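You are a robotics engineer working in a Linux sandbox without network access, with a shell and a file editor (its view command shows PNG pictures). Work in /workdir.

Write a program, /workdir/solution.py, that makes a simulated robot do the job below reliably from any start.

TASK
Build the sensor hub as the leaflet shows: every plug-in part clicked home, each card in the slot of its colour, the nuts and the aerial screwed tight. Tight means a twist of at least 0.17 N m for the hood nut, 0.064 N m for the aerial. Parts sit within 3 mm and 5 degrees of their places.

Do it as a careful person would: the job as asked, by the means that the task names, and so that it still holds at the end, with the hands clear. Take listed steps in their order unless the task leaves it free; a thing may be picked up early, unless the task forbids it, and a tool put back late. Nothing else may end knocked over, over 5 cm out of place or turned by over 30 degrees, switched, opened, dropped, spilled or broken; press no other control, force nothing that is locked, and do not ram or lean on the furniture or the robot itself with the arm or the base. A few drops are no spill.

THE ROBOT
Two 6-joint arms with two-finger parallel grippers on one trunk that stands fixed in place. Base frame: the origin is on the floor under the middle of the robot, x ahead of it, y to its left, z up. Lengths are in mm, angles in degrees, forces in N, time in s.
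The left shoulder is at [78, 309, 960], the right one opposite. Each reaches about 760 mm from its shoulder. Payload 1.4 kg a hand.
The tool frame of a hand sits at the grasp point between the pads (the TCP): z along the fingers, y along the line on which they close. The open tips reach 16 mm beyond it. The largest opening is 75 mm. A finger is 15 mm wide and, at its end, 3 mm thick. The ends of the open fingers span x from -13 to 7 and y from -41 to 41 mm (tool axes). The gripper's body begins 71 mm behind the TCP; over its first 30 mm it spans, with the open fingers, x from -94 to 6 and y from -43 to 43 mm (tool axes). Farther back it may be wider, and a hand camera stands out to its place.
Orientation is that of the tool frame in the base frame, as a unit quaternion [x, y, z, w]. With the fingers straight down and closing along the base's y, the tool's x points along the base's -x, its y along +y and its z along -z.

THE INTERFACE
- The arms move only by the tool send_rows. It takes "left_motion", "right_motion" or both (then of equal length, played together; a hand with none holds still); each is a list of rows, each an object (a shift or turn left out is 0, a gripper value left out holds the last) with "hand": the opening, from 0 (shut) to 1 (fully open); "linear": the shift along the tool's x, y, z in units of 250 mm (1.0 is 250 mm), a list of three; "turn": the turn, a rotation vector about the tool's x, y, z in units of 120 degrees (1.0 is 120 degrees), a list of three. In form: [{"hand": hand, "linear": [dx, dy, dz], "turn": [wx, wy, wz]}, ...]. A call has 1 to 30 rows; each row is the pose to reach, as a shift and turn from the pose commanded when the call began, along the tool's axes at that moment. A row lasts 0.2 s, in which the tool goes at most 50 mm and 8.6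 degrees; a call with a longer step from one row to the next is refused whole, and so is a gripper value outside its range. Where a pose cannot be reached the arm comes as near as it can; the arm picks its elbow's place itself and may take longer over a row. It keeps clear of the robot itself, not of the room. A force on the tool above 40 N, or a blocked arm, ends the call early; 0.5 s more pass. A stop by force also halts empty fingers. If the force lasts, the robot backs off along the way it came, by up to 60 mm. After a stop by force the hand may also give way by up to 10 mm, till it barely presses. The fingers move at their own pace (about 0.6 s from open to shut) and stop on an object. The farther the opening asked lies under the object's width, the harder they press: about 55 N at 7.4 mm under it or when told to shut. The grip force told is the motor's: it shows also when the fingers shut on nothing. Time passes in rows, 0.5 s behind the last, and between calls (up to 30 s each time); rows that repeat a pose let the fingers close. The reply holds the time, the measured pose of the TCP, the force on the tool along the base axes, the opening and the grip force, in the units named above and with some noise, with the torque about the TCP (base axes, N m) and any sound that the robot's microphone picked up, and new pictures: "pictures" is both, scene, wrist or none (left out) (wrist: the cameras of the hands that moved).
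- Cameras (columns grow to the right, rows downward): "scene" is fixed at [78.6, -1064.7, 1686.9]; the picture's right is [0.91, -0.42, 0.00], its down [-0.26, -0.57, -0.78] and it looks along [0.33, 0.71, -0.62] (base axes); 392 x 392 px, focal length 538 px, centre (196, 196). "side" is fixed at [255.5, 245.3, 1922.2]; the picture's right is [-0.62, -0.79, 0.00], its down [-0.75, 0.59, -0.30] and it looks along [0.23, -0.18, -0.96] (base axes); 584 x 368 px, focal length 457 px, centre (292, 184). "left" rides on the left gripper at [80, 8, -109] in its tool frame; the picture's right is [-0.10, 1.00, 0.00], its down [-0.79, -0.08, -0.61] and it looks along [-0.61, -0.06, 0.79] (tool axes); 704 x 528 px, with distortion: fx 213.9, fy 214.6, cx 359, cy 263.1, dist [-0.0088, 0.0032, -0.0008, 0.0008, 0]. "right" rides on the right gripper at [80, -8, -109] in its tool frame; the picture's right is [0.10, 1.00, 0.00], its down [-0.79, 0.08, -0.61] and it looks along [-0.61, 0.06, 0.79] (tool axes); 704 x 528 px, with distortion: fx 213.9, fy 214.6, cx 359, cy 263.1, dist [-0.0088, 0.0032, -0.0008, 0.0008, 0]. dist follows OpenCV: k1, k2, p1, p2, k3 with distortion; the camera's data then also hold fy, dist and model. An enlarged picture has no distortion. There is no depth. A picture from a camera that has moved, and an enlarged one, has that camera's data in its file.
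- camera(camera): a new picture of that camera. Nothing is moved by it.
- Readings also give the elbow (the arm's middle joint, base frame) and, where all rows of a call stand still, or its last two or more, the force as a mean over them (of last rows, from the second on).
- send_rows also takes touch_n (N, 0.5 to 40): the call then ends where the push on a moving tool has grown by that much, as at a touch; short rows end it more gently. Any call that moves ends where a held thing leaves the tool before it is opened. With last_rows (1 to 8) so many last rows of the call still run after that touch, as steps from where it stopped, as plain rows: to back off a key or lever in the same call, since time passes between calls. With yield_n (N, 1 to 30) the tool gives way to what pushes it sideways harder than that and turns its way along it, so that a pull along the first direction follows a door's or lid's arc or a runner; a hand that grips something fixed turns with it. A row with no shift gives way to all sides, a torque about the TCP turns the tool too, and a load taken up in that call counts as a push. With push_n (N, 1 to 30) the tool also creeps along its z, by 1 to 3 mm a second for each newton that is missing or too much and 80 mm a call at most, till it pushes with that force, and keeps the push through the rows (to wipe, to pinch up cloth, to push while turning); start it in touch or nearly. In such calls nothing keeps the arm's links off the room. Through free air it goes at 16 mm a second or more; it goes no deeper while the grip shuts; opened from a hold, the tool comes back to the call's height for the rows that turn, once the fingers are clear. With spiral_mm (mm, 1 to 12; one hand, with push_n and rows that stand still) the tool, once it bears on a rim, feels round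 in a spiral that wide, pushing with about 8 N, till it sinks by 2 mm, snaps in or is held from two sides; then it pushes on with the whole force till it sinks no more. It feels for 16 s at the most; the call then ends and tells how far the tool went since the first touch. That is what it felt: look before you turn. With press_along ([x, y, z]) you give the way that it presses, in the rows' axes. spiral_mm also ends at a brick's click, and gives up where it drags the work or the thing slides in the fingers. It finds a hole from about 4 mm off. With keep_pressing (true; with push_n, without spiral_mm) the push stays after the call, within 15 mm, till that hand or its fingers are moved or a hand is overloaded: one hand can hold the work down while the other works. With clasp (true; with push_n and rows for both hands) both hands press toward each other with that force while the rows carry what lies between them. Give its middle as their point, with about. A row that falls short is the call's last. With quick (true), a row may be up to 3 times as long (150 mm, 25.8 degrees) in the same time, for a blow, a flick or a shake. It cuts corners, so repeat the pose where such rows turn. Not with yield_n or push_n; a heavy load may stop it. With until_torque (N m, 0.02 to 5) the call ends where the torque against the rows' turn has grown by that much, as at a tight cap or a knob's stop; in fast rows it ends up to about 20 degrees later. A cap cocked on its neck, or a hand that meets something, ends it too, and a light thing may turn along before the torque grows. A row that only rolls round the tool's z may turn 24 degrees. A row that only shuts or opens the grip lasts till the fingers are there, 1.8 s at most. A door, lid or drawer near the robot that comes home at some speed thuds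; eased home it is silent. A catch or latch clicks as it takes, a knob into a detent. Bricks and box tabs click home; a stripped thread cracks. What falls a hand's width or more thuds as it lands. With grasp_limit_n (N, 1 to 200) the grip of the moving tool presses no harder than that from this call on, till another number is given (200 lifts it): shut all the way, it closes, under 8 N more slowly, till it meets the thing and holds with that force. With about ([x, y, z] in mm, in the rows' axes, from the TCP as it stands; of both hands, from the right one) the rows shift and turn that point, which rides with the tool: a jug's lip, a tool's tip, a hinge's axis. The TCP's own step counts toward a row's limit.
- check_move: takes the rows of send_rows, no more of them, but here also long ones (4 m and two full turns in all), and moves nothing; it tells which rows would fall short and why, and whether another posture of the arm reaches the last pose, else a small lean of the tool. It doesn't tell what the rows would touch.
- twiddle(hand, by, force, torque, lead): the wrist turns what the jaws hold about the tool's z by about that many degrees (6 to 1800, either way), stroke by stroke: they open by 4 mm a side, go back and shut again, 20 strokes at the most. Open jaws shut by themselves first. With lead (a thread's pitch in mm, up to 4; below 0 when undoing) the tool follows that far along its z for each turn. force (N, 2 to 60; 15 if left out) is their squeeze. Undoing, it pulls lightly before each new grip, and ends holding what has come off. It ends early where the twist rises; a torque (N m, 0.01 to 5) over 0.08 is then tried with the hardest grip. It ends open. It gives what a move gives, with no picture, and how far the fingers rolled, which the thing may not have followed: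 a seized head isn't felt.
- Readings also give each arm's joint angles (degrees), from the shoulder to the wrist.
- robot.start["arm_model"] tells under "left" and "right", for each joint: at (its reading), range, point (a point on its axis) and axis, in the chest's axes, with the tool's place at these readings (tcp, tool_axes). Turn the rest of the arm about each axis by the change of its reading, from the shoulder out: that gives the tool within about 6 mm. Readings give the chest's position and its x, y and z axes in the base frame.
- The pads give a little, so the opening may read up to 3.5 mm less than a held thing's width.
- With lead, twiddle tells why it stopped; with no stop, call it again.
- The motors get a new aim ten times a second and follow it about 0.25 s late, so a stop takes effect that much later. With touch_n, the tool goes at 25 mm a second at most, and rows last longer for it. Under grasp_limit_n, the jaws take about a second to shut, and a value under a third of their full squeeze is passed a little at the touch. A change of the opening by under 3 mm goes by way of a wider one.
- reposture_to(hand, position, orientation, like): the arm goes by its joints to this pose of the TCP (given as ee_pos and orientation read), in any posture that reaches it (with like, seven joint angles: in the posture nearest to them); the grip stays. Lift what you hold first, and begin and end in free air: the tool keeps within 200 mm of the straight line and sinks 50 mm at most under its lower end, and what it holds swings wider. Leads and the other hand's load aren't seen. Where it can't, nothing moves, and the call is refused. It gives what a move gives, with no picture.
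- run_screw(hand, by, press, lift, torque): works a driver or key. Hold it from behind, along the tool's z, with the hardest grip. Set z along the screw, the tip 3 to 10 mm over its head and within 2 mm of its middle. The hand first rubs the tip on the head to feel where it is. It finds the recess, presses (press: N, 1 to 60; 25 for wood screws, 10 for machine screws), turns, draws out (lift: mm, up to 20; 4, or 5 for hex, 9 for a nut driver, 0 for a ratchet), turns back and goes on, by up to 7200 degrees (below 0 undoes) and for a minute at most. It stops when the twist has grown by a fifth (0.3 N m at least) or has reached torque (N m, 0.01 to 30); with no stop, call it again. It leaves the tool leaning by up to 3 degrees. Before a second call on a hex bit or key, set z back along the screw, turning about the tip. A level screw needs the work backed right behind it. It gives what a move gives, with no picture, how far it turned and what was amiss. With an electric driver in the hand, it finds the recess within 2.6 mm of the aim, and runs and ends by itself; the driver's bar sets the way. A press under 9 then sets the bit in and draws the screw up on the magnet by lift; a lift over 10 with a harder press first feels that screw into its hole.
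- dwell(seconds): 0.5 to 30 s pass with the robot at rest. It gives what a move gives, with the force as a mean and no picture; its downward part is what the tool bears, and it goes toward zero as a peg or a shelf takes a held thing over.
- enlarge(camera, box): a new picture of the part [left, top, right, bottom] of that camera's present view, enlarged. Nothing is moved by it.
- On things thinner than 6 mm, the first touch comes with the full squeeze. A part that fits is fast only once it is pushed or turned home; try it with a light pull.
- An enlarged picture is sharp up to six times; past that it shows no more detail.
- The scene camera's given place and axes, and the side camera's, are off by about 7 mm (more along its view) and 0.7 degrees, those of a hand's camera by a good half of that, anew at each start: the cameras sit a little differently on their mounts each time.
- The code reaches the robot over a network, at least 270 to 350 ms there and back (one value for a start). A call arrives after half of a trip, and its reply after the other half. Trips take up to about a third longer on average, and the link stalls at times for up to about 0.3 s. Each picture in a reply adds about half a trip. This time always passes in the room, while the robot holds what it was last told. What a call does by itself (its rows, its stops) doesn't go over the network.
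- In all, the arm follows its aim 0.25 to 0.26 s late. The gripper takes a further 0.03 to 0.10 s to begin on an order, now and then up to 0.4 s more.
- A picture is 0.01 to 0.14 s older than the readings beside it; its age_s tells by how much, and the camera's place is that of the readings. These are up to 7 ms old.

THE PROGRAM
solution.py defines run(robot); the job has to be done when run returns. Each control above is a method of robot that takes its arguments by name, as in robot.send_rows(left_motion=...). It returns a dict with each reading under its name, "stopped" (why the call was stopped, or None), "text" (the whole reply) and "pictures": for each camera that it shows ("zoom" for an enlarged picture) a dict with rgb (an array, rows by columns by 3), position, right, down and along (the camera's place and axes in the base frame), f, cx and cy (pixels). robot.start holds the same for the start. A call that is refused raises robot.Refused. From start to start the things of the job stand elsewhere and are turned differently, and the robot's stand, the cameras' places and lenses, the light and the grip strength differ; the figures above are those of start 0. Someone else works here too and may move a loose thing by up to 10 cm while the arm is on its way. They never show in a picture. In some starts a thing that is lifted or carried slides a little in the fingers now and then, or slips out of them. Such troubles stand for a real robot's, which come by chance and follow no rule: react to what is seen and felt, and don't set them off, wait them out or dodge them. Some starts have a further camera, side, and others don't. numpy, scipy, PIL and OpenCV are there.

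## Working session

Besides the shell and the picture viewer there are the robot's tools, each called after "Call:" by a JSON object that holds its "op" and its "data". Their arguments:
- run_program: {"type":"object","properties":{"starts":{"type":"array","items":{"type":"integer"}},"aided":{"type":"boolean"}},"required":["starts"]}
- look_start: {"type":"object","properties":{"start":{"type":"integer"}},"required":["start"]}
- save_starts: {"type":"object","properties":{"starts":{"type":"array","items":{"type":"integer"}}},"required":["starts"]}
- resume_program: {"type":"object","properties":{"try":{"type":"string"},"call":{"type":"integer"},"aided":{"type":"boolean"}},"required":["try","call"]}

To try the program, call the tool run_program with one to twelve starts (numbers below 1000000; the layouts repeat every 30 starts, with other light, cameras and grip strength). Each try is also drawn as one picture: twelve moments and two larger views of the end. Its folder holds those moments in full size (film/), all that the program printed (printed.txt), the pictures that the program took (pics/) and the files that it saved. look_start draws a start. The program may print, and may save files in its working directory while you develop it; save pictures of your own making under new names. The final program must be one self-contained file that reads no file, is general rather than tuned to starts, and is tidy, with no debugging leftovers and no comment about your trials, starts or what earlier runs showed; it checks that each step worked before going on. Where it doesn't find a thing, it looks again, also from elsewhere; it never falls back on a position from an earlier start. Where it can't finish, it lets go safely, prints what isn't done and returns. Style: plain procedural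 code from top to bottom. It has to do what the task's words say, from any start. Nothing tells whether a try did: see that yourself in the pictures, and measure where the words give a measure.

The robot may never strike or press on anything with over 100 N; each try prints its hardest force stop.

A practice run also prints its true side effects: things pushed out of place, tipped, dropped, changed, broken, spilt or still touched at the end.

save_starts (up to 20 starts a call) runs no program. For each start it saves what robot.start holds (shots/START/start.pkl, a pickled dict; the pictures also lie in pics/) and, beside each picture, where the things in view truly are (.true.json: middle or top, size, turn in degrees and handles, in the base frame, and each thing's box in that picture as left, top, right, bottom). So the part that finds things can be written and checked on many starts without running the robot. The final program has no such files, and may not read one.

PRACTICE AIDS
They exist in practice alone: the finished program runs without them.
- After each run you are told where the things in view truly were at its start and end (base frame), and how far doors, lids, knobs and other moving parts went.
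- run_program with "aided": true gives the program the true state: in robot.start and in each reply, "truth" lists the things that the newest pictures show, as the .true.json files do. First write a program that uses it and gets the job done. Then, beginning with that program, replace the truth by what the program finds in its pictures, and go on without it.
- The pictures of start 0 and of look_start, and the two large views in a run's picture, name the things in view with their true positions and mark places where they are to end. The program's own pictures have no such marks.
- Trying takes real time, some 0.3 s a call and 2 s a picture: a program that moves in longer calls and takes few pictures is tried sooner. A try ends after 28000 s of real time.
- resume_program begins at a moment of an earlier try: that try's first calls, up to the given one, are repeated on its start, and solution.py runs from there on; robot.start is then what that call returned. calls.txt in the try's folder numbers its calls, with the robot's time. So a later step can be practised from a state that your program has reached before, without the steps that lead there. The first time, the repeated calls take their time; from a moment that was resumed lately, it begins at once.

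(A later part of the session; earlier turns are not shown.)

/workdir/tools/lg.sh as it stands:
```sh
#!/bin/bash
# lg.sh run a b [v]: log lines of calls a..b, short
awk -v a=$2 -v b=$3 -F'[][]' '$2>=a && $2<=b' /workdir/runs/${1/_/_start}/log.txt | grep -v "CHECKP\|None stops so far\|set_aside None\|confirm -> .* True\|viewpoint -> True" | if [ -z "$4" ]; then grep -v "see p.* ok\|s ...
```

```bash
cd /workdir && cat src/m_build.py src/n_main.py
```

```text
# ---------------------------------------------------------------- building the hub

# How high over its place a part first meets what guides it there, and below which height it is past that.
RIMS = {'board': (6.5, 2.5), 'hood': (13, 3.5), 'nut': (9.5, 7.6), 'aerial': (5.5, 3.8),
        **{kind: (SOCKETS[kind][2], SOCKETS[kind][2] + 0.3) for kind in SOCKETS}, **{colour: (20, 13) for colour in CARDS}}
# For what is screwed on: the grip under which the fingers slip when it is tight, and the twist to reach.
TIGHT = {'nut': (36, 0.26), 'aerial': (30, 0.13)}
# How far a plug leans when it is set into its socket, and how far it is then drawn back from the socket's corner.
LEAN = 7
SETBACK = 3.5


def see_hub(picture, job):
    """Corrects the poses of the hub's large parts by a picture. Tells whether the one that a job builds on, or the hood on it, was seen."""
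    seen = {kind: register(picture, the(kind)) for kind in BIG[::-1] if kind == 'chassis' or the(kind)['home']}
    return seen[job['base']] or seen.get('hood', False)


def look_at_job(hands, job, thing):
    """Looks at a job's place and its part with each of the hands. Tells whether both were seen."""
    base = part = False
    for hand in hands:
        big = job['kind'] in BIG
        picture = snap(hand, corners_of(the('chassis')) if big else np.array([goal_of(job)[:3, 3], place_of(thing)]), 10 if big else 60)
        if not (seen := see_hub(picture, job)) and hand == hands[-1] and not base:
            loosen(the('chassis'), (15, 15, 0, 0, 0, 5))
            seen = see_hub(picture, job)
        base |= seen
        part |= see_held(picture, thing)
    return base and part


def height_over(job, thing):
    return apply(inv(goal_of(job)), pose_of(thing)[:3, 3])[2]


def way_round(hand, job):
    """Which way round the held part is to go on: a nut at the start of a stroke, a fuse as suits the hand."""
    if job['kind'] in SCREWED:
        return turn(0, 0, next(iter(turning_range(hand, goal_of(job), inv(own_pose(ARMS[hand]['held'])))), 0) - 6)
    turns, cloud = [turn(0, 0, angle) for angle in range(0, 360, SYMMETRY.get(job['kind'], 360))], obstacles()
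    tools = [goal_of(job) @ way @ inv(own_pose(ARMS[hand]['held'])) for way in turns]
    return turns[np.argmin([reach_cost(hand, pose) + min(9, crowding(ARMS[hand]['width'] + 4, pose, cloud, 2.5)) for pose in tools])]


def watching(hand, job, tool):
    """Brings the other hand to where its camera sees the job from another side. Gives the hands that see it."""
    kind = job['kind']
    target = apply(goal_of(job), vec(80 * SIDE[hand], 0, CORNERS[kind][:, 2].max()) if kind in BIG else vec(0, 0, RIMS[kind][0] + 5))
    view = viewpoint(OTHER[hand], target, 240 if kind in BIG else 210, 55, working=joints_for(hand, tool(0)))
    if view is None:
        return [hand]
    travel(OTHER[hand], view, 75, alone=False)
    return [hand, OTHER[hand]]


def line_up(hand, job, tool):
    """Brings the held part to a little over its place, by sight. Gives the hands that watch, or none if that fails."""
    kind, thing = job['kind'], ARMS[hand]['held']
    heights = (100, 55, 22) if kind == 'hood' else (90, 45, 16) if kind == 'board' else RIMS[kind][0] + vec(35, 9)
    if min(leeway(joints_for(hand, tool(height))) for height in (0, HEADROOM[kind])) < -1:
        return []
    loosen(the('chassis'), (0.3, 0.3, 0, 0, 0, 0.1))
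    travel(hand, tool(heights[0]))
    hands = watching(hand, job, tool) if kind not in SOCKETS and holding(hand) else [hand]
    for height in heights[1:]:
        seen = holding(hand) and look_at_job(hands, job, thing)
        if holding(hand) and hands == [hand] and (not seen or doubt_of(thing) > 1.6):
            hands = watching(hand, job, tool)
            seen = look_at_job(hands, job, thing)
        if not seen:
            return []
        settle(hand, tool(height), 2, 2, goal_of(job)[:3, 3])
        if miss_of(hand, tool(height), pose_of(thing)[:3, 3])[0] > 10:
            return []
    return hands


def leaning(kind, corner, offset):
    """A plug's pose over its socket when it leans toward a corner of it, drawn back from that by an offset."""
    low = shift(*corner * HOLDS[kind][2:4] / 2, 0)
    return shift(*-offset * corner, 0) @ low @ turn(-LEAN * corner[1], LEAN * corner[0], 0) @ inv(low)


def roomy_corners(hand, job, tool):
    """The corners of a socket toward which the held plug can lean, the best first."""
    cloud, kind, corners = obstacles(), job['kind'], np.array(list(itertools.product((-1.0, 1.0), repeat=2)))
    costs = np.zeros(4)
    for (i, corner), offset in itertools.product(enumerate(corners), (0, SETBACK)):
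        pose = tool(RIMS[kind][0] - 1, leaning(kind, corner, offset))
        costs[i] += min(20, reach_cost(hand, pose)) + (5 - clearance(gripper(ARMS[hand]['width']), pose, cloud, 5)) ** 2 / 8
    return [corners[i] for i in np.argsort(costs) if costs[i] < costs.min() + 1.5]


def tuck_in(hand, job, tool, corner):
    """Sets a leaning plug down with its low corner in the socket, pushes that into the socket's corner, and rights it."""
    kind, rim = job['kind'], RIMS[job['kind']][0]
    point, way = apply(goal_of(job), vec(0, 0, rim)), goal_of(job)[:3, :2] @ corner
    settle(hand, tool(rim, leaning(kind, corner, SETBACK)), 1.2, 3, point, 3.5)
    bear(hand, tool(rim - 2, leaning(kind, corner, SETBACK)), point, 2, 4)
    cornered, righted = joints_for(hand, tool(rim - 1.5, leaning(kind, corner, 0))), joints_for(hand, tool(rim - 1.5))
    path = [*np.linspace(ARMS[hand]['q'], cornered, 8)[1:], *np.linspace(cornered, righted, 11), *[righted] * 11]
    sideways, down = np.interp(range(30), (0, 7, 19, 22), (0.8, 3, 3, 0)), np.interp(range(30), (12, 20, 25, 28), (3, 7, 7, 1))
    play({hand: leading(hand, path, 1000) + (np.outer(sideways, way) - np.outer(down, (0, 0, 1))) @ yielding(hand, point)[:, :3].T})


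def lower_in(hand, job, tool):
    """Lowers the held part straight into what guides it to its place."""
    kind, point, rim = job['kind'], goal_of(job)[:3, 3], RIMS[job['kind']][0]
    settle(hand, tool(rim), 0.6, 5, point + (0, 0, rim), *((5, 115) if kind in BIG else (3, 30)))
    bear(hand, tool(rim - 10 if kind in SCREWED else 0), point, 3, 7)


def is_caught(hand, job):
    """Tugs a part that stands on a stud to and fro, which also leads it over the stud's middle. Tells whether it stays put."""
    thing, point, here = ARMS[hand]['held'], goal_of(job)[:3, 3], tool_pose(hand)
    way, ends = 8 * unit((point - pose_of(thing)[:3, 3]) * (1, 1, 0)), []
    for tug in (way, -way):
        play({hand: leading(hand, [joints_for(hand, shift(*tug) @ here)], 3) - 2.5 * yielding(hand, point)[:, 2]})
        ends.append(pose_of(thing)[:2, 3])
    play({hand: leading(hand, [joints_for(hand, here)], 4) - 2.5 * yielding(hand, point)[:, 2]})
    return norm(ends[0] - ends[1]) < 6


def is_in_place(job, thing):
    """Whether a part is past the rim of what guides it; a large one has to be down in its place."""
    kind, (rim, past) = job['kind'], RIMS[job['kind']]
    points = CORNERS[kind] * (1, 1, 0) * (kind in BIG)
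    off = apply(inv(goal_of(job)) @ pose_of(thing), points) - points
    height, aside = off[:, 2].max(), np.linalg.norm(off[:, :2], axis=1).max()
    return height < past and aside < 2 + min(rim - height, 7) / 2


def has_entered(hands, job, thing):
    loosen(thing, (1, 1, 2, 1, 1, 1) if job['kind'] in BIG else (0.3, 0.3, 0.4, 0.5, 0.5, 0.5))
    return (look_at_job(hands, job, thing) or job['kind'] not in BIG) and is_in_place(job, thing)


def clicked(since):
    return WORLD['heard'][since:][-1:] == ['snap']


def grip_anew(hand):
    """Lets a part settle in its socket and takes it again a little higher up. Tells whether the fingers have it."""
    arm, thing = ARMS[hand], ARMS[hand]['held']
    pose = pose_of(thing)
    play({hand: [resting(hand)] * 3}, arm['width'] + 6)
    slide(hand, raised(tool_pose(hand), 2 + (pose @ arm['hold']['pose'] - tool_pose(hand))[2, 3]), pace=6)
    grip(hand, 0)
    set_pose(thing, pose, (1, 1, 1.5, 3, 3, 1), hand)
    return abs(arm['width'] + 1 - arm['hold']['width']) < 3


def thrust(hand, pose, point, force):
    """Pushes down at a point with a force that grows and wanes again."""
    rest, give = resting(hand, joints_for(hand, pose)), -yielding(hand, point)[:, 2]
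    play({hand: [rest + give * part for part in [*np.linspace(6, force, 7), force, force, *np.linspace(force, 2, 5)]]})


def push_home(hand, job, tool, since):
    """Bears down on a plug-in part, harder each time, till it has clicked.

    While the board lies loose, one that is all the way down counts without a click: a pull would lift the board."""
    thing = ARMS[hand]['held']
    for force in (18, 24, 29):
        if force > 18 and not clicked(since) and height_over(job, thing) < min(RIMS[job['kind']][0] - 1.5, 8) and not grip_anew(hand):
            let_go(hand)
            break
        if not clicked(since):
            thrust(hand, tool(0), goal_of(job)[:3, 3], force)
    return clicked(since) or (not the('hood')['home'] and height_over(job, thing) < 2)


def press_on(job, force):
    """Presses on a part that sits in its socket with the fingertips, shut or astride a flex's lead."""
    astride, top, cloud = job['kind'] == 'flex', HOLDS[job['kind']][5], obstacles()

    def tool(hold, height):
        return raised(goal_of(job) @ hold, height)
    holds = [(pinch(0, 0, top, heading, tilt), tilt) for heading in range(0, 360, 180 if astride else 90) for tilt in TILTS[2:8]]
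    cost, hand, hold = min(((approach_cost(hand, tool(hold, 0), 45) + pushing_cost(tool(hold, 0)) + (tilt / 15) ** 2
                             + crowding(16 * astride, tool(hold, 4), cloud), hand, hold) for hand in HANDS for hold, tilt in holds), key=first)
    if np.isinf(cost):
        return
    travel(hand, tool(hold, 50), 16 * astride)
    for height in (30, 5):
        see_hub(snap(hand, goal_of(job)[:3, 3], 60), job)
        settle(hand, tool(hold, height), 1.2, 3)
    if astride:
        grip(hand, 6)
    point = apply(goal_of(job), vec(0, 0, top))
    bear(hand, tool(hold, 0), point, 2)
    thrust(hand, tool(hold, 0), point, force)
    play({hand: [resting(hand)] * 3}, 16 * astride)
    slide(hand, raised(tool_pose(hand), 45))


def clicks_missing():
    """How many of the plug-in parts in place have not been heard to click, or have been heard to come loose again."""
    return sum(job['done'] for job in JOBS if job['kind'] in PLUGGED) + WORLD['heard'].count('pop') - WORLD['heard'].count('snap')


def secure(job, missing, since):
    """While a job has left more clicks missing than before, presses on its part and, if one came loose, on the others."""
    bare = [other for other in JOBS if other['done'] and other['kind'] in (('flex', 'terminal') if the('hood')['home'] else PLUGGED)]
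    doubtful = sorted((other for other in bare if other is job or 'pop' in WORLD['heard'][since:]),
                      key=lambda other: norm((on_chassis(other) - on_chassis(job))[:3, 3]))
    for other, force in [(other, 22) for other in doubtful] + [(other, 28) for other in doubtful[:3]]:
        if clicks_missing() > missing:
            press_on(other, force)
    if clicks_missing() > missing:
        print(f"A click was not heard at the {job['kind']}.")


def twist_of(hand):
    """The torque that the wrist's roll joint exerts beyond its friction."""
    return np.radians(abs(ARMS[hand]['aim'] - ARMS[hand]['q'])[5] - FRICTION[5]) * STIFFNESS[5]


def stays_on(hand):
    """Pulls lightly at the held part. Tells whether its thread holds it."""
    here = tool_pose(hand)
    play({hand: leading(hand, [joints_for(hand, raised(here, 8))], 4)})
    rise = (tool_pose(hand) - here)[2, 3]
    play({hand: [resting(hand)] * 2})
    return rise < 4.5


def screw_home(hand, job):
    """Turns a nut or the aerial down its thread stroke by stroke, till two slow tries have met the twist that it needs."""
    thing, (squeeze, wanted), point = ARMS[hand]['held'], TIGHT[job['kind']], goal_of(job)[:3, 3]
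    hold, width = inv(own_pose(thing)), ARMS[hand]['width']
    angles = turning_range(hand, goal_of(job), hold)
    if len(angles) < 9:
        return False

    def stroke(height, sweep, step=20):
        return [joints_for(hand, goal_of(job) @ upright(0, 0, height, angles[0] - angle) @ hold) for angle in np.linspace(0, sweep, int(sweep / step) + 2)]

    def pressing(path, pace):
        aims = leading(hand, path, pace)
        return {hand: aims[:1] + list(aims[1:] - 1.5 * yielding(hand, point)[:, 2])}

    def resists():
        for q in stroke(height, min(55, sweep), 8)[1:]:
            if not play(pressing([q], 18)) or twist_of(hand) > wanted:
                return ARMS[hand]['synced']
        return False
    park(OTHER[hand])
    height, sweep, stiff, tight, turned = height_over(job, thing), np.ptp(angles), False, 0, 0
    for _ in range(2 * int(3000 / sweep) + 6):
        grip(hand, 0, grasp_limit_n=squeeze)
        if abs(ARMS[hand]['width'] - width) > 4:
            grip(hand, width + 10, grasp_limit_n=200)
            let_go(hand)
            lose(thing)
            return False
        if stiff:
            stiff = resists()
            tight += stiff
        else:
            stiff = not play(pressing(stroke(height, sweep)[1:], 130), quick=True, until_torque=wanted) or twist_of(hand) > wanted
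            if not turned and not stays_on(hand):
                grip(hand, 0, grasp_limit_n=200)
                return False
            turned += sweep
        if tight == 2 or turned > 4000:
            break
        grip(hand, width + 26)
        height, back = 1.5, (angles[0] - yaw_of(inv(goal_of(job)) @ pose_of(thing)) + 30) % 360 - 30
        follow(hand, stroke(9, max(back, 0))[::-1], 130, quick=True)
        settle(hand, tool_pose(hand, stroke(height, 0)[0]), 1.5, 3)
    grip(hand, width + 10, grasp_limit_n=200)
    if not tight:
        print(f"The {job['kind']} turns on and on, and may not be tight.")
    return True


def set_home(job, thing):
    kind, turned = job['kind'], yaw_of(inv(goal_of(job)) @ pose_of(thing))
    slack = (0.5, 0.5, 0.3, 0.1, 0.1, 0.2) if kind in BIG else (0.3, 0.3, 0.5, 1, 1, 1)
    set_pose(thing, goal_of(job) @ turn(0, 0, turned - wrap(turned, SYMMETRY.get(kind, 360))), slack, home=the(job['base']))
    job['done'] = True


def fit_in(hand, job):
    """Puts the held part in its place, and lets go of it once it is home."""
    thing, kind, way = ARMS[hand]['held'], job['kind'], way_round(hand, job)

    def tool(height, lean=np.eye(4)):
        return goal_of(job) @ shift(0, 0, height) @ lean @ way @ inv(own_pose(thing))
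    job['failed'].append((hand, ARMS[hand]['hold']['pose']))
    for number in range(6):
        if number % 2 == 0 or abs(yaw_of(inv(tool(0)) @ tool_pose(hand))) > 30:
            hands = line_up(hand, job, tool)
        elif hands == [hand]:
            hands = watching(hand, job, tool)
        if not (hands and holding(hand) and (look_at_job(hands, job, thing) or kind not in BIG)):
            return
        since = len(WORLD['heard'])
        if kind in SOCKETS:
            corners = roomy_corners(hand, job, tool)
            tuck_in(hand, job, tool, corners[number % len(corners)])
        else:
            lower_in(hand, job, tool)
        if clicked(since) or ((kind not in SCREWED or is_caught(hand, job)) and has_entered(hands, job, thing)):
            if kind in BIG or (screw_home(hand, job) if kind in SCREWED else push_home(hand, job, tool, since)):
                job['failed'].pop()
                if thing['hand']:
                    let_go(hand)
                return set_home(job, thing)
        if not holding(hand):
            return
        slide(hand, raised(tool_pose(hand), max(4, RIMS[kind][0] + 9 - height_over(job, thing))), pace=12)
        loosen(thing, np.array((1.2, 1.2, 1.2, 2, 2, 0.5)) * (kind not in BIG))


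def check_board():
    """Looks from two sides whether the board still sits on its pins, and puts it back if it does not."""
    job, board, seen = JOBS[0], the('board'), False
    if not job['done'] or the('hood')['home']:
        return
    set_pose(board, pose_of(board), (3, 3, 3, 2, 2, 2))
    for hand in HANDS:
        if (view := viewpoint(hand, goal_of(job)[:3, 3], 300)) is not None:
            travel(hand, view, 75)
            loosen(the('chassis'), (2, 2, 0, 0, 0, 1))
            picture = snap(hand, corners_of(the('chassis')), 15)
            seen |= register(picture, the('chassis')) & register(picture, board)
    if seen and is_in_place(job, board):
        return set_home(job, board)
    job['done'] = False
    do_job(job)


def do_job(job):
    """Fetches a part and fits it, with several tries. The board is checked before it is covered, and after a setback on it."""
    missing, since = clicks_missing(), len(WORLD['heard'])
    for number in range(6):
        if not job['done'] and (job['kind'] == 'hood' or (number and job['base'] == 'board')):
            check_board()
        hand = fetch(job) if not job['done'] and (job['base'] == 'chassis' or the(job['base'])['home']) else None
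        if hand is None:
            break
        fit_in(hand, job)
        set_aside(hand)
    secure(job, missing, since)


def prepare():
    pictures = survey(lambda: False)
    look_for_lost()
    if search('chassis'):
        map_table(pictures)


def attempt(step, *arguments):
    """Runs a step. If the robot refuses a call in it, the hands put down what they hold."""
    for action in (lambda: step(*arguments), clear_hands):
        try:
            return action()
        except WORLD['robot'].Refused as refusal:
            print('Refused:', refusal)
            for arm in ARMS.values():
                arm['synced'] = False


def clear_hands():
    for hand in HANDS:
        set_aside(hand)
    for hand in HANDS:
        park(hand)


def run(robot):
    begin(robot)
    attempt(prepare)
    if the('chassis')['found']:
        attempt(place_chassis)
        for job in JOBS:
            attempt(do_job, job)
    attempt(clear_hands)
    undone = [job['kind'] for job in JOBS if not job['done']]
    print('Not done: ' + ', '.join(undone) if undone else 'The hub is built.')
```

```bash
cd /workdir && W=170 tools/lg.sh 032_420 985 1100 v | head -90
```

```text
[985] > send_rows None heard: snap
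[985] t2061 tuck_in -> [0.2 -0.6 -0.4 -0.3 0.1 -0.2] F[-1 0 -1]
[985] t2061 push_home -> True [0.2 -0.6 -0.4 -0.3 0.1 -0.2]
[987] t2064 do_job -> terminal DONE=True cpu 314
[987] t2064 do_job ===== aerial [75 0]
[987] t2064 pick right aerial fit w15 open31 tilt7 at [514.8 -374.6 742.6] y-1.0 l7.2 q[-9 57 69 45 87 -8]
[989] t2069 lose aerial [510 -375 780]
[989] t2069 confirm -> aerial False
[990] t2069 pick -> False width 30.9
[997] see p997 l chassis NO sh 0.00 chi -1 srch 17 d [0 0 0 -0 -0 -0] sd [100 100 100 100 100 100] 0.1s
[997] recog p997 chassis 0 no 0.1s
[997] see p997 l hood ok sh 0.92 chi 2 srch 16 d [0.1 0.7 -0.4 -0.2 0.2 -0.1] sd [0.5 0.5 1.2 0.2 0.2 0.1] 0.3s
[998] recog p998 aerial 1 no [838 139 751] 0.2s
[999] recog p999 aerial 2 no [656 259 751] 0.3s
[1001] see p1001 l None ok sh 0.81 chi 3 srch 6 d [1.1 0.1 -1 0.1 0.3 0.1] sd [0.7 0.2 0.7 0.3 0.3 0.3] 0.1s
[1002] see p1002 l chassis ok sh 0.89 chi 2 srch 11 d [0.6 -1.4 -0.4 -0.2 -0.2 -0.1] sd [0.9 0.9 3.3 1.5 1.9 0.5] 0.3s
[1002] see p1002 l board ok sh 0.88 chi 4 srch 9 d [0.2 0 0.6 -0.3 0.2 0.1] sd [0.4 0.7 2.6 2 0.5 0.2] 0.4s
[1002] see p1002 l hood ok sh 0.91 chi 2 srch 9 d [0 0.2 -0.1 0.2 0.2 -0.1] sd [0.4 0.9 1.5 0.3 0.3 0.2] 0.2s
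[1004] see p1004 l None ok sh 0.88 chi 8 srch 6 d [1.5 0.1 -1 -0 0.6 0.1] sd [0.8 0.2 0.9 0.4 0.4 0.4] 0.1s
[1005] see p1005 l chassis ok sh 0.95 chi 4 srch 12 d [-1.7 1.2 -0.5 -0.4 0.1 0.2] sd [14.9 2.1 35.6 4.7 3.4 1.4] 0.3s
[1005] see p1005 l board ok sh 0.85 chi 3 srch 10 d [-0.4 -0.1 0 -0.3 0.1 0.1] sd [2 0.7 3.1 1.8 0.5 0.2] 0.4s
[1005] see p1005 l hood ok sh 0.89 chi 2 srch 9 d [-0.6 -0.5 0.3 -0.2 0.1 -0 ] sd [1.3 0.9 1.6 0.3 0.2 0.2] 0.2s
[1008] recog p1008 aerial 1 no [669 411 751] 0.2s
[1011] recog p1011 aerial 2 no [656 278 751] 0.3s
[1014] recog p1014 aerial 1 no [652 281 751] 0.3s
[1017] see p1017 r hood ok sh 0.88 chi 2 srch 15 d [1 0.7 -0.4 -0.1 -0 -0.1] sd [0.6 0.5 1.1 0.2 0.2 0.2] 0.4s
[1018] recog p1018 aerial 2 no [840 168 751] 0.2s
[1020] see p1020 r None ok sh 0.81 chi 3 srch 6 d [0.7 -0 -0.2 -0 0.2 0.1] sd [0.7 0.2 0.7 0.3 0.3 0.3] 0.1s
[1021] see p1021 r chassis ok sh 0.95 chi 4 srch 11 d [-1.3 -1.8 -0.9 -0.1 -0 0.1] sd [0.6 1.1 4.2 1.8 1.7 0.5] 0.3s
[1021] see p1021 r board ok sh 0.79 chi 3 srch 9 d [-0.1 0 0.2 -0.2 -0.4 0 ] sd [0.8 0.8 2.6 1.8 0.5 0.2] 0.4s
[1021] see p1021 r hood ok sh 0.93 chi 4 srch 9 d [0.5 0.1 0.3 0.4 -0 -0.1] sd [0.6 1 1.5 0.3 0.3 0.2] 0.1s
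[1023] see p1023 r None ok sh 0.86 chi 12 srch 6 d [1 -0.1 -0 0.1 0.7 -0.1] sd [0.9 0.2 0.9 0.4 0.4 0.4] 0.1s
[1024] see p1024 r chassis ok sh 0.97 chi 4 srch 13 d [1.9 0.4 -0.8 0.1 -0 -0.2] sd [4.5 0.8 7.1 0.9 1.9 0.3] 0.2s
[1024] see p1024 r board ok sh 0.82 chi 6 srch 10 d [0.1 -0.3 0.9 -0.4 0.2 0 ] sd [2.6 0.8 3.5 1.7 0.7 0.2] 0.4s
[1027] recog p1027 aerial 2 no [830 192 751] 0.2s
[1032] recog p1032 aerial 3 no [504 -380 743] 0.2s
[1044] recog p1044 aerial 2 no [570 279 751] 0.3s
[1045] recog p1045 aerial 2 no [588 429 751] 0.3s
[1048] recog p1048 aerial 2 no [844 118 751] 0.3s
[1049] recog p1049 aerial 2 no [574 276 751] 0.3s
[1050] recog p1050 aerial 1 no [589 233 751] 0.2s
[1055] recog p1055 aerial 2 no [670 408 751] 0.3s
[1057] see p1057 l chassis ok sh 0.92 chi 29 srch 13 d [-3.2 -4.8 0.3 -0.7 0.8 -0.1] sd [2.3 0.7 3.1 1.3 2.2 0.2] 0.3s
[1057] see p1057 l board NO sh 0.28 chi -1 srch 12 d [0.1 -0.9 -0.3 0.1 0.5 -0 ] sd [0.5 0.2 3.4 2.1 1.1 0.2] 0.5s
[1057] recog p1057 board 0 no 0.1s
[1057] see p1057 l hood ok sh 0.79 chi 5 srch 11 d [-0.1 0.1 -2 0.2 0.2 -0 ] sd [0.3 0.5 1.1 0.3 0.2 0.2] 0.3s
[1059] see p1059 l None ok sh 0.80 chi 5 srch 6 d [1.2 0.1 -1.5 0.1 0.2 -0.1] sd [0.7 0.2 0.7 0.3 0.3 0.3] 0.0s
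[1060] see p1060 l chassis ok sh 0.97 chi 11 srch 12 d [-0.5 2.2 -0.5 0.3 0.7 0 ] sd [0.7 0.8 3.8 1.1 1.8 0.5] 0.2s
[1060] see p1060 l board ok sh 0.87 chi 9 srch 9 d [-1.1 -0.2 0.4 -0.2 0.2 0.5] sd [0.6 0.8 2.5 1.5 0.4 0.2] 0.3s
[1060] see p1060 l hood ok sh 0.89 chi 11 srch 9 d [-0.7 0.2 -1 0.1 -0 0.1] sd [0.5 1 1.6 0.3 0.2 0.2] 0.1s
[1062] see p1062 l None ok sh 0.86 chi 9 srch 6 d [0.8 0.1 -0 -0.1 0.5 0.1] sd [0.8 0.2 0.9 0.4 0.4 0.4] 0.0s
[1066] recog p1066 aerial 2 no [842 141 751] 0.2s
[1067] recog p1067 aerial 2 no [657 258 751] 0.3s
[1070] recog p1070 aerial 2 no [578 280 751] 0.2s
[1075] see p1075 r chassis ok sh 0.94 chi 14 srch 12 d [0.4 0.8 1.6 0.1 -0.6 0.5] sd [0.8 0.4 3 1.5 1 0.1] 0.2s
[1075] see p1075 r board NO sh 0.18 chi -1 srch 10 d [0.3 -1.3 0.3 0.1 0.1 -0.4] sd [1.2 0.3 4.6 3.7 1.3 0.2] 0.3s
[1075] recog p1075 board 0 no 0.0s
[1075] see p1075 r hood ok sh 0.88 chi 13 srch 10 d [0.7 -1.1 -0.1 -0.3 0.1 -0.3] sd [0.4 0.5 1.1 0.2 0.2 0.2] 0.2s
[1077] see p1077 r None ok sh 0.81 chi 2 srch 6 d [0.5 -0.1 -0.3 -0.1 0.3 -0 ] sd [0.7 0.2 0.7 0.3 0.3 0.3] 0.1s
[1078] see p1078 r chassis ok sh 0.95 chi 2 srch 13 d [1.3 -0.4 -1.3 -0.2 -0 -0.2] sd [0.6 1.6 3.9 1.8 1 0.4] 0.3s
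[1078] see p1078 r board ok sh 0.81 chi 5 srch 10 d [0.2 0.1 0.5 -0.2 -0.5 -0.2] sd [1 0.8 2.4 1.2 0.4 0.2] 0.5s
[1080] see p1080 r None ok sh 0.86 chi 8 srch 6 d [0.8 -0.1 -0.1 0.1 0.7 -0.1] sd [0.9 0.2 0.9 0.4 0.4 0.4] 0.1s
[1082] recog p1082 aerial 3 no [504 -379 743] 0.2s
[1085] recog p1085 aerial 2 no [849 186 751] 0.2s
[1088] recog p1088 aerial 2 no [865 324 751] 0.3s
```

```bash
cd /workdir && export OMP_NUM_THREADS=1 OPENBLAS_NUM_THREADS=1 && cat tools/pv.py && python3 tools/pv.py 032_420 989 990 1032 1082
```

```text
import sys,glob
from PIL import Image, ImageDraw
run=sys.argv[1]; d='runs/%s_start%s'%tuple(run.split('_')); ns=[int(a) for a in sys.argv[2:]]
cols=3 if len(ns)>4 else 2; w=1500//cols; h=w*3//4
W=Image.new('RGB',(1500,h*((len(ns)+cols-1)//cols)))
import pickle,io,numpy as np
for k,n in enumerate(ns):
    f=glob.glob(f'{d}/p{n:04d}.jpg')
    if not f: print('no',n); continue
    i=Image.open(f[0]).convert('RGB').resize((w,h)); ImageDraw.Draw(i).text((5,5),str(n),fill=(255,0,0)); W.paste(i,(k%cols*w,k//cols*h))
W.save('v/a.png')
```

View /workdir/v/a.png

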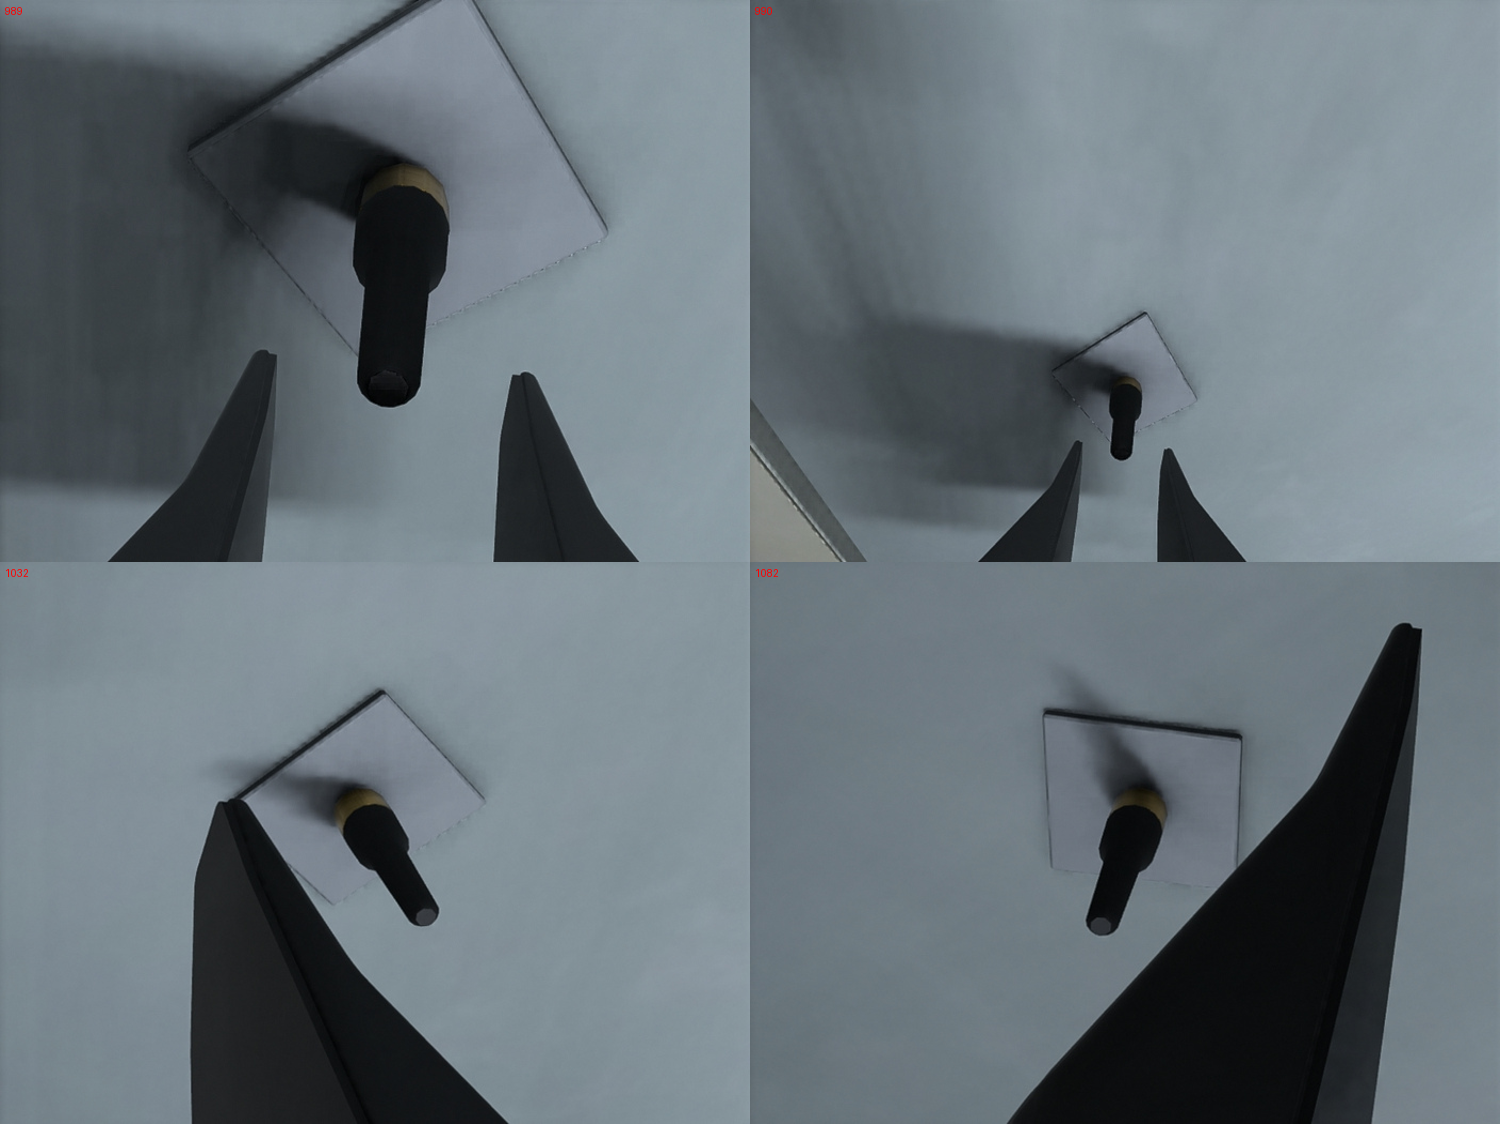

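```bash
cd /workdir && cat src/d_vision.py && cat ana/flips2.py && grep -n "aerial" src/c_models.py
```

```text
# ---------------------------------------------------------------- fitting a shape to a picture

def features(rgb):
    """Brightness and two colour ratios, all logarithmic, so that shade and colour cast only shift them."""
    r, g, b = np.moveaxis(np.log(np.asarray(rgb, np.float32) + 10), -1, 0)
    return np.stack([0.15 * (r + g + b), r - g, b - g], -1)


TINTS = features(list(COLOURS.values()))


def project(picture, points):
    return points[..., :2] / np.maximum(points[..., 2:], 1) * picture['f'] + (picture['cx'], picture['cy'])


def rays(picture, pixels):
    flat = (pixels - vec(picture['cx'], picture['cy'])) / picture['f']
    return np.concatenate([flat, np.ones(flat.shape[:-1] + (1,))], -1)


def sample(image, pixels):
    where = (pixels - 0.5).astype(np.float32)
    return cv2.remap(image, where[..., 0], where[..., 1], cv2.INTER_LINEAR, borderMode=cv2.BORDER_REPLICATE)


def in_frame(picture, pixels, border=3):
    height, width = picture['rgb'].shape[:2]
    return ((pixels > border) & (pixels < (width - border, height - border))).all(-1)


def cast(picture, scene, pixels):
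    """Depth and material at the pixels, for a list of shapes with their poses in the camera's frame."""
    ray = rays(picture, pixels)
    depth, material = np.full(len(ray), np.inf), np.zeros(len(ray), int)
    for shape, pose in scene:
        eye = inv(pose)[:3, 3]
        local = ray @ pose[:3, :3]
        for body in shape:
            corners = project(picture, apply(pose, body['points']))
            near = np.flatnonzero(((pixels >= corners.min(0)) & (pixels <= corners.max(0))).all(1))
            if len(near):
                rate = local[near] @ body['planes'][:, :3].T + 1e-12
                t = -(body['planes'][:, :3] @ eye + body['planes'][:, 3]) / rate
                enter = np.where(rate < 0, t, 0).max(1)
                hit = (enter < np.where(rate > 0, t, np.inf).min(1)) & (enter < depth[near])
                depth[near[hit]], material[near[hit]] = enter[hit], body['material']
    return depth, material


def outline(picture, shape, pose, others, spacing):
    """Points on the shape's visible borders between two materials, with the contrast to expect there."""
    eye = inv(pose)[:3, 3]
    found = []
    for body in shape:
        a, b, one, other = body['edges'].T
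        points, normals = body['points'], body['planes'][:, :3]
        facing = normals @ eye + body['planes'][:, 3] > 0
        corners = project(picture, apply(pose, points))
        counts = np.clip(np.linalg.norm(corners[a] - corners[b], axis=1) / spacing, 1, 150).astype(int)
        counts *= facing[one] != facing[other]
        edge = np.repeat(np.arange(len(a)), counts)
        along = (np.arange(len(edge)) - np.repeat(counts.cumsum() - counts, counts) + 0.5) / counts[edge]
        run = points[b[edge]] - points[a[edge]]
        point = points[a[edge]] + along[:, None] * run
        outward = normals[one[edge]] + normals[other[edge]]
        across = unit(np.cross(point - eye, run))
        across *= np.sign((across * outward).sum(1, keepdims=True))
        found.append((point, point + body['radius'] * (across - outward), across, np.full(len(edge), body['material'])))
    sharp, point, across, own = map(np.concatenate, zip(*found))
    seen = apply(pose, sharp)
    pixel = project(picture, seen)
    normal = unit(project(picture, apply(pose, sharp + 0.1 * across)) - pixel)
    keep = in_frame(picture, pixel) & (seen[:, 2] > 20)
    point, seen, pixel, normal, own = point[keep], seen[keep], pixel[keep], normal[keep], own[keep]
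    depth, material = cast(picture, [(shape, pose), *others], np.concatenate([pixel - normal, pixel + normal]))
    depth, material = depth.reshape(2, -1), material.reshape(2, -1)
    keep = (depth.min(0) > seen[:, 2] - 1.5 - 4 * seen[:, 2] / picture['f']) & (material[0] == own)
    keep &= (material[0] != material[1]) & (material[1] != MATERIALS.index('finger'))
    return point[keep], normal[keep], (TINTS[material[1]] - TINTS[material[0]])[keep]


def smoothed(picture, blur):
    if ('smooth', blur) not in picture:
        picture['smooth', blur] = cv2.GaussianBlur(features(picture['rgb']), (0, 0), blur)
    return picture['smooth', blur]


def responses(picture, pixel, normal, contrast, reach, blur):
    """How well the picture shows the expected contrast at steps along each point's normal."""
    step = max(0.5, blur / 2)
    offsets = np.arange(-np.ceil(reach / step), np.ceil(reach / step) + 1) * step
    line = pixel[:, None] + offsets[:, None] * normal[:, None]
    gap, image = (0.7 + blur) * normal[:, None], smoothed(picture, blur)
    sideways = gap[..., ::-1] * (1.5, -1.5)
    change = sum(sample(image, line + gap + k * sideways) - sample(image, line - gap + k * sideways)
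                 for k in (-1, 0, 1)) / 3
    size = np.linalg.norm(contrast, axis=1)[:, None]
    along = (change * contrast[:, None]).sum(2) / size
    agreement = np.clip(along / (np.linalg.norm(change, axis=2) + 1e-6), 0, 1)
    return offsets, along * agreement ** 2 / size


def best_shift(picture, pixel, normal, contrast, reach):
    """The shift of the whole outline in the picture at which most of it meets an edge."""
    stride = max(1.5, reach / 25)
    offsets, response = responses(picture, pixel, normal, contrast, reach, 1.5)
    response = maximum_filter1d(np.clip(response, 0, 0.35), 2 * round(stride) + 1)
    shifts = np.stack(np.meshgrid(*[np.arange(-reach, reach + 1, stride)] * 2), -1).reshape(-1, 2)
    shifts = shifts[np.linalg.norm(shifts, axis=1) <= reach]
    column = np.rint((normal @ shifts.T - offsets[0]) / (offsets[1] - offsets[0])).astype(int)
    votes = np.take_along_axis(response, np.clip(column, 0, len(offsets) - 1), 1).mean(0)
    return shifts[np.argmax(votes * (1 - 0.15 * (shifts ** 2).sum(1) / reach ** 2))]


def fit(picture, shape, guess, spread, others=(), search=12, start=None):
    """Fits a shape's pose (camera frame) to a picture, from a guess with that covariance and up to search px off.

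    Gives the pose, the share of the outline that was found, the measured twist from the guess and its covariance."""
    pose, share, information, prior = guess if start is None else start, 0.0, np.zeros((6, 6)), np.linalg.inv(spread)
    for width in [width for width, beyond in ((0, 12), (24, 60), (12, 9)) if search > beyond] + [6, 3, 2]:
        for spacing in (4 if 0 < width < 6 else 7, 2):
            point, normal, contrast = outline(picture, shape, pose, others, spacing)
            if len(point) > 24:
                break
        if len(point) < 12:
            share = 0.0
            break
        pixel = project(picture, apply(pose, point))
        if width == 0:
            offsets = (normal @ best_shift(picture, pixel, normal, contrast, search))[:, None]
            strength, width = np.ones_like(offsets), 6
        else:
            steps, response = responses(picture, pixel, normal, contrast, width + 1.5, np.clip(width / 8, 0.7, 1.5))
            left, middle, right = response[:, :-2], response[:, 1:-1], response[:, 2:]
            peak = (middle > left) & (middle >= right) & (middle > 0.07) & (middle > 0.25 * response.max(1)[:, None])
            offsets = steps[1:-1] + (steps[1] - steps[0]) * np.clip(
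                (right - left) / (2 * (2 * middle - left - right) + 1e-9), -1, 1)
            strength = peak * np.minimum(middle, 0.4) / 0.4
        rate = np.stack([((project(picture, apply(pose @ from_twist(0.01 * e), point)) - pixel) * normal).sum(1)
                         for e in np.eye(6)], 1) * 100
        change, before = np.zeros(6), twist(inv(guess) @ pose)
        for sigma in width * vec(1, 0.7, 0.5, 0.4, 0.3, 0.3):
            weight = strength * (np.exp(-0.5 * ((offsets - (rate @ change)[:, None]) / sigma) ** 2) if offsets.shape[1] > 1 else 1)
            total = weight.sum(1)
            wanted = (weight * offsets).sum(1) / (total + 1e-9)
            trust = total / (total + 0.1) / max(1, len(point) / 40) / max(0.5, width / 4) ** 2
            information = (rate.T * trust) @ rate
            change = np.linalg.solve(information + prior, (rate.T * trust) @ wanted - prior @ before)
        pose = pose @ from_twist(change)
        share = float(((strength > 0) & (np.abs(offsets - (rate @ change)[:, None]) < 1.5)).any(1).mean())
    noise, moved = np.linalg.inv(information + 1e-4 * np.eye(6)), twist(inv(guess) @ pose)
    return pose, share, moved + noise @ prior @ moved, noise + (shape_error(pose, point) if share else 0)


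def shape_error(pose, points):
    """The covariance that small faults of a shape add to a fit: they tell most on a small thing's distance and tilt."""
    middle, small = points.mean(0), (33 / max(25, norm(np.ptp(points, axis=0)))) ** 2
    turns = np.hstack([np.cross(middle, np.radians(np.eye(3))), np.eye(3)]) * (0.1 + 3 * small)
    seen = apply(pose, points)
    area = cv2.contourArea(cv2.convexHull((seen[:, :2] / seen[:, 2:] * seen[:, 2].mean()).astype(np.float32)))
    away = np.pad(middle - inv(pose)[:3, 3], (0, 3)) * (0.005 + 14 / max(area, 330))
    return turns.T @ turns + np.outer(away, away) + np.diag(vec(0.15, 0.15, 0.15, 0, 0, 0) ** 2)


def support(picture, shape, pose, others):
    """How much speaks for a pose: the outline that the picture shows, less a price for all of it."""
    point, normal, contrast = outline(picture, shape, pose, others, 3)
    if len(point) < 12:
        return 0.0
    response = responses(picture, project(picture, apply(pose, point)), normal, contrast, 1.5, 1.0)[1]
    return float((np.clip(response.max(1) / 0.3, 0, 1) - 0.45).sum())
import sys,re; sys.path.insert(0,'/workdir/tools'); from off import *
exec(src('src/a_geo.py','src/b_arm.py','src/c_models.py','src/d_vision.py'))
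def both(run,n):
    d=load(f'/workdir/runs/{run}/p{n:04d}')
    if not d['fits']: return None
    f=d['fits'][0]; k=f['kind']; oth=[(SHAPES[a] if a else finger_shape(d['width']),T) for a,T,l in f['others'] if a or l==9]; m=shift(*MIDDLES[k]); r=[]
    for g in (f['guess'],f['guess']@m@turn(0,0,180)@inv(m)):
        s,sh,_,_=fit(d,SHAPES[k],g,np.diag(vec(10,10,4,2,2,10)**2),oth,8*d['f']/g[2,3]); r.append(f"{support(d,SHAPES[k],s,oth)*(sh>.6):.0f}({sh:.2f},{norm(twist(inv(g)@s)[:2]):.0f})")
    return f"{n}{k[0]} "+'/'.join(r)
if __name__=='__main__':
  for run,a,b in (('031_start54',900,1005),('030_start24',650,690),('030_start25',430,460),('030_start404',478,510)):
    ns=[int(m[1]) for l in open(f'/workdir/runs/{run}/log.txt') if (m:=re.match(r'\[(\d+)\].*confirm -> (flex|relay|terminal) True',l)) and a<=int(m[1])<=b]
    print(run,*[both(run,n) for n in ns],sep=' | ')
131:    'aerial': [rod(0, 0, (0, 13.4), 15.2, 'gold'), rod(0, 0, (13.4, 28), 15.3, 'black'), rod(0, 0, (28, 34.5), 15.3, 'black', top=9.8),
135:COUNTS = {'chassis': 1, 'board': 1, 'hood': 1, **{kind: len(PLACES[kind]) for kind in PLACES}, 'nut': 2, 'aerial': 1}
136:SYMMETRY = {'fuse': 180, 'nut': 20, 'aerial': 20}
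```

```bash
cd /workdir && cat src/g_look.py && grep -n "aerial" runs/032_start420/printed.txt | head -8 | cut -c1-200
```

```text
# ---------------------------------------------------------------- looking with the hand cameras

def snap(hand, points, margin=0.0):
    """An enlarged picture from the hand's camera that shows the points, with a margin (mm) round them."""
    local = apply(inv(camera_pose(hand)), np.atleast_2d(points))
    depth = np.maximum(local[:, 2:], 30)
    pixels, room = local[:, :2] / depth * 214 + (359, 263), margin * 214 / depth
    low, high = np.maximum((pixels - room).min(0), 0), np.minimum((pixels + room).max(0), (704, 528))
    half = np.clip(((high - low) / (704, 528)).max(), 1 / 6, 1) * vec(352, 264)
    middle = np.clip((low + high) / 2, half, (704, 528) - half)
    return enlarged(hand, [*(middle - half), *(middle + half)])


def enlarged(hand, corners):
    picture = dict(call('enlarge', camera=hand, box=[float(value) for value in corners])['pictures']['zoom'])
    given = frame(picture['position'], np.stack([picture['right'], picture['down'], picture['along']], 1))
    picture.update(hand=hand, q=unchain(hand, inv(shoulder(hand)) @ given @ inv(mount(hand))), width=ARMS[hand]['width'])
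    return picture


def seen_from(picture, thing):
    if thing['hand'] == picture['hand']:
        return inv(lens(picture['hand'])) @ own_pose(thing)
    return inv(camera_pose(picture['hand'], picture['q'])) @ pose_of(thing)


def scenery(picture, thing=None):
    """The fingers and the other things in view, in the camera's frame."""
    hand = picture['hand']
    scene = [(finger_shape(picture['width']), inv(lens(hand))),
             (gripper(ARMS[OTHER[hand]]['width']), inv(camera_pose(hand, picture['q'])) @ tool_pose(OTHER[hand]))]
    scene += [(SHAPES[other['kind']], seen_from(picture, other)) for other in known(thing)]
    corners = [apply(pose, np.concatenate([body['points'] for body in shape])) for shape, pose in scene]
    size = picture['rgb'].shape[1::-1]
    return [item for item, points in zip(scene, corners) if points[:, 2].max() > 20
            and (project(picture, points).max(0) > 0).all() and (project(picture, points).min(0) < size).all()]


def measure(picture, shape, function, slots, others, least, gate, start=None):
    """Fits a shape whose pose in the camera's frame is a function of the state, and corrects the state by it."""
    guess, rates = linearised(function, slots)
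    expected = rates @ WORLD['spread'] @ rates.T
    doubt = np.sqrt(np.linalg.eigvalsh(expected[:3, :3]).max()) * picture['f'] / max(guess[2, 3], 60)
    search = min(4 * doubt + 6, 200) if start is None else 6
    pose, share, found, noise = fit(picture, shape, guess, 4 * expected + np.diag([0.25] * 6), others, search, start)
    return share >= least and correct(rates, found, noise, gate)


def register(picture, thing, least=0.55, gate=50, start=None):
    slots = [SLOTS[hand] for hand in {picture['hand'], thing['hand']} - {None}] + [thing['slots']]
    slots = np.concatenate(slots + [the('chassis')['slots']] * bool(thing['home']))
    return measure(picture, SHAPES[thing['kind']], lambda: seen_from(picture, thing), slots, scenery(picture, thing), least, gate, start)


def observe(hand, thing, margin=10, least=0.55):
    """Takes a picture of a thing and corrects its pose. Tells whether it was seen where it should be."""
    return register(snap(hand, apply(pose_of(thing), CORNERS[thing['kind']]), margin), thing, least)


def find_fingers(hand):
    """Finds how the camera sits on the hand, from the fingers in its picture."""
    picture = snap(hand, apply(tool_pose(hand), np.array([(0, -ARMS[hand]['width'] / 2, 0), (0, ARMS[hand]['width'] / 2, 0)])), 40)
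    shape, guess, spread = finger_shape(picture['width']), inv(lens(hand)), np.diag(4 * ARM_SPREAD[21:] ** 2)
    fits = [fit(picture, shape, guess, spread, (), 60, shift(0, 0, away) @ guess) for away in range(-12, 13, 4)]
    measure(picture, shape, lambda: inv(lens(hand)), SLOTS[hand][21:], (), 0.66, 60, max(fits, key=lambda each: each[1])[0])
1:t 2304 cpu 375 not: aerial
```

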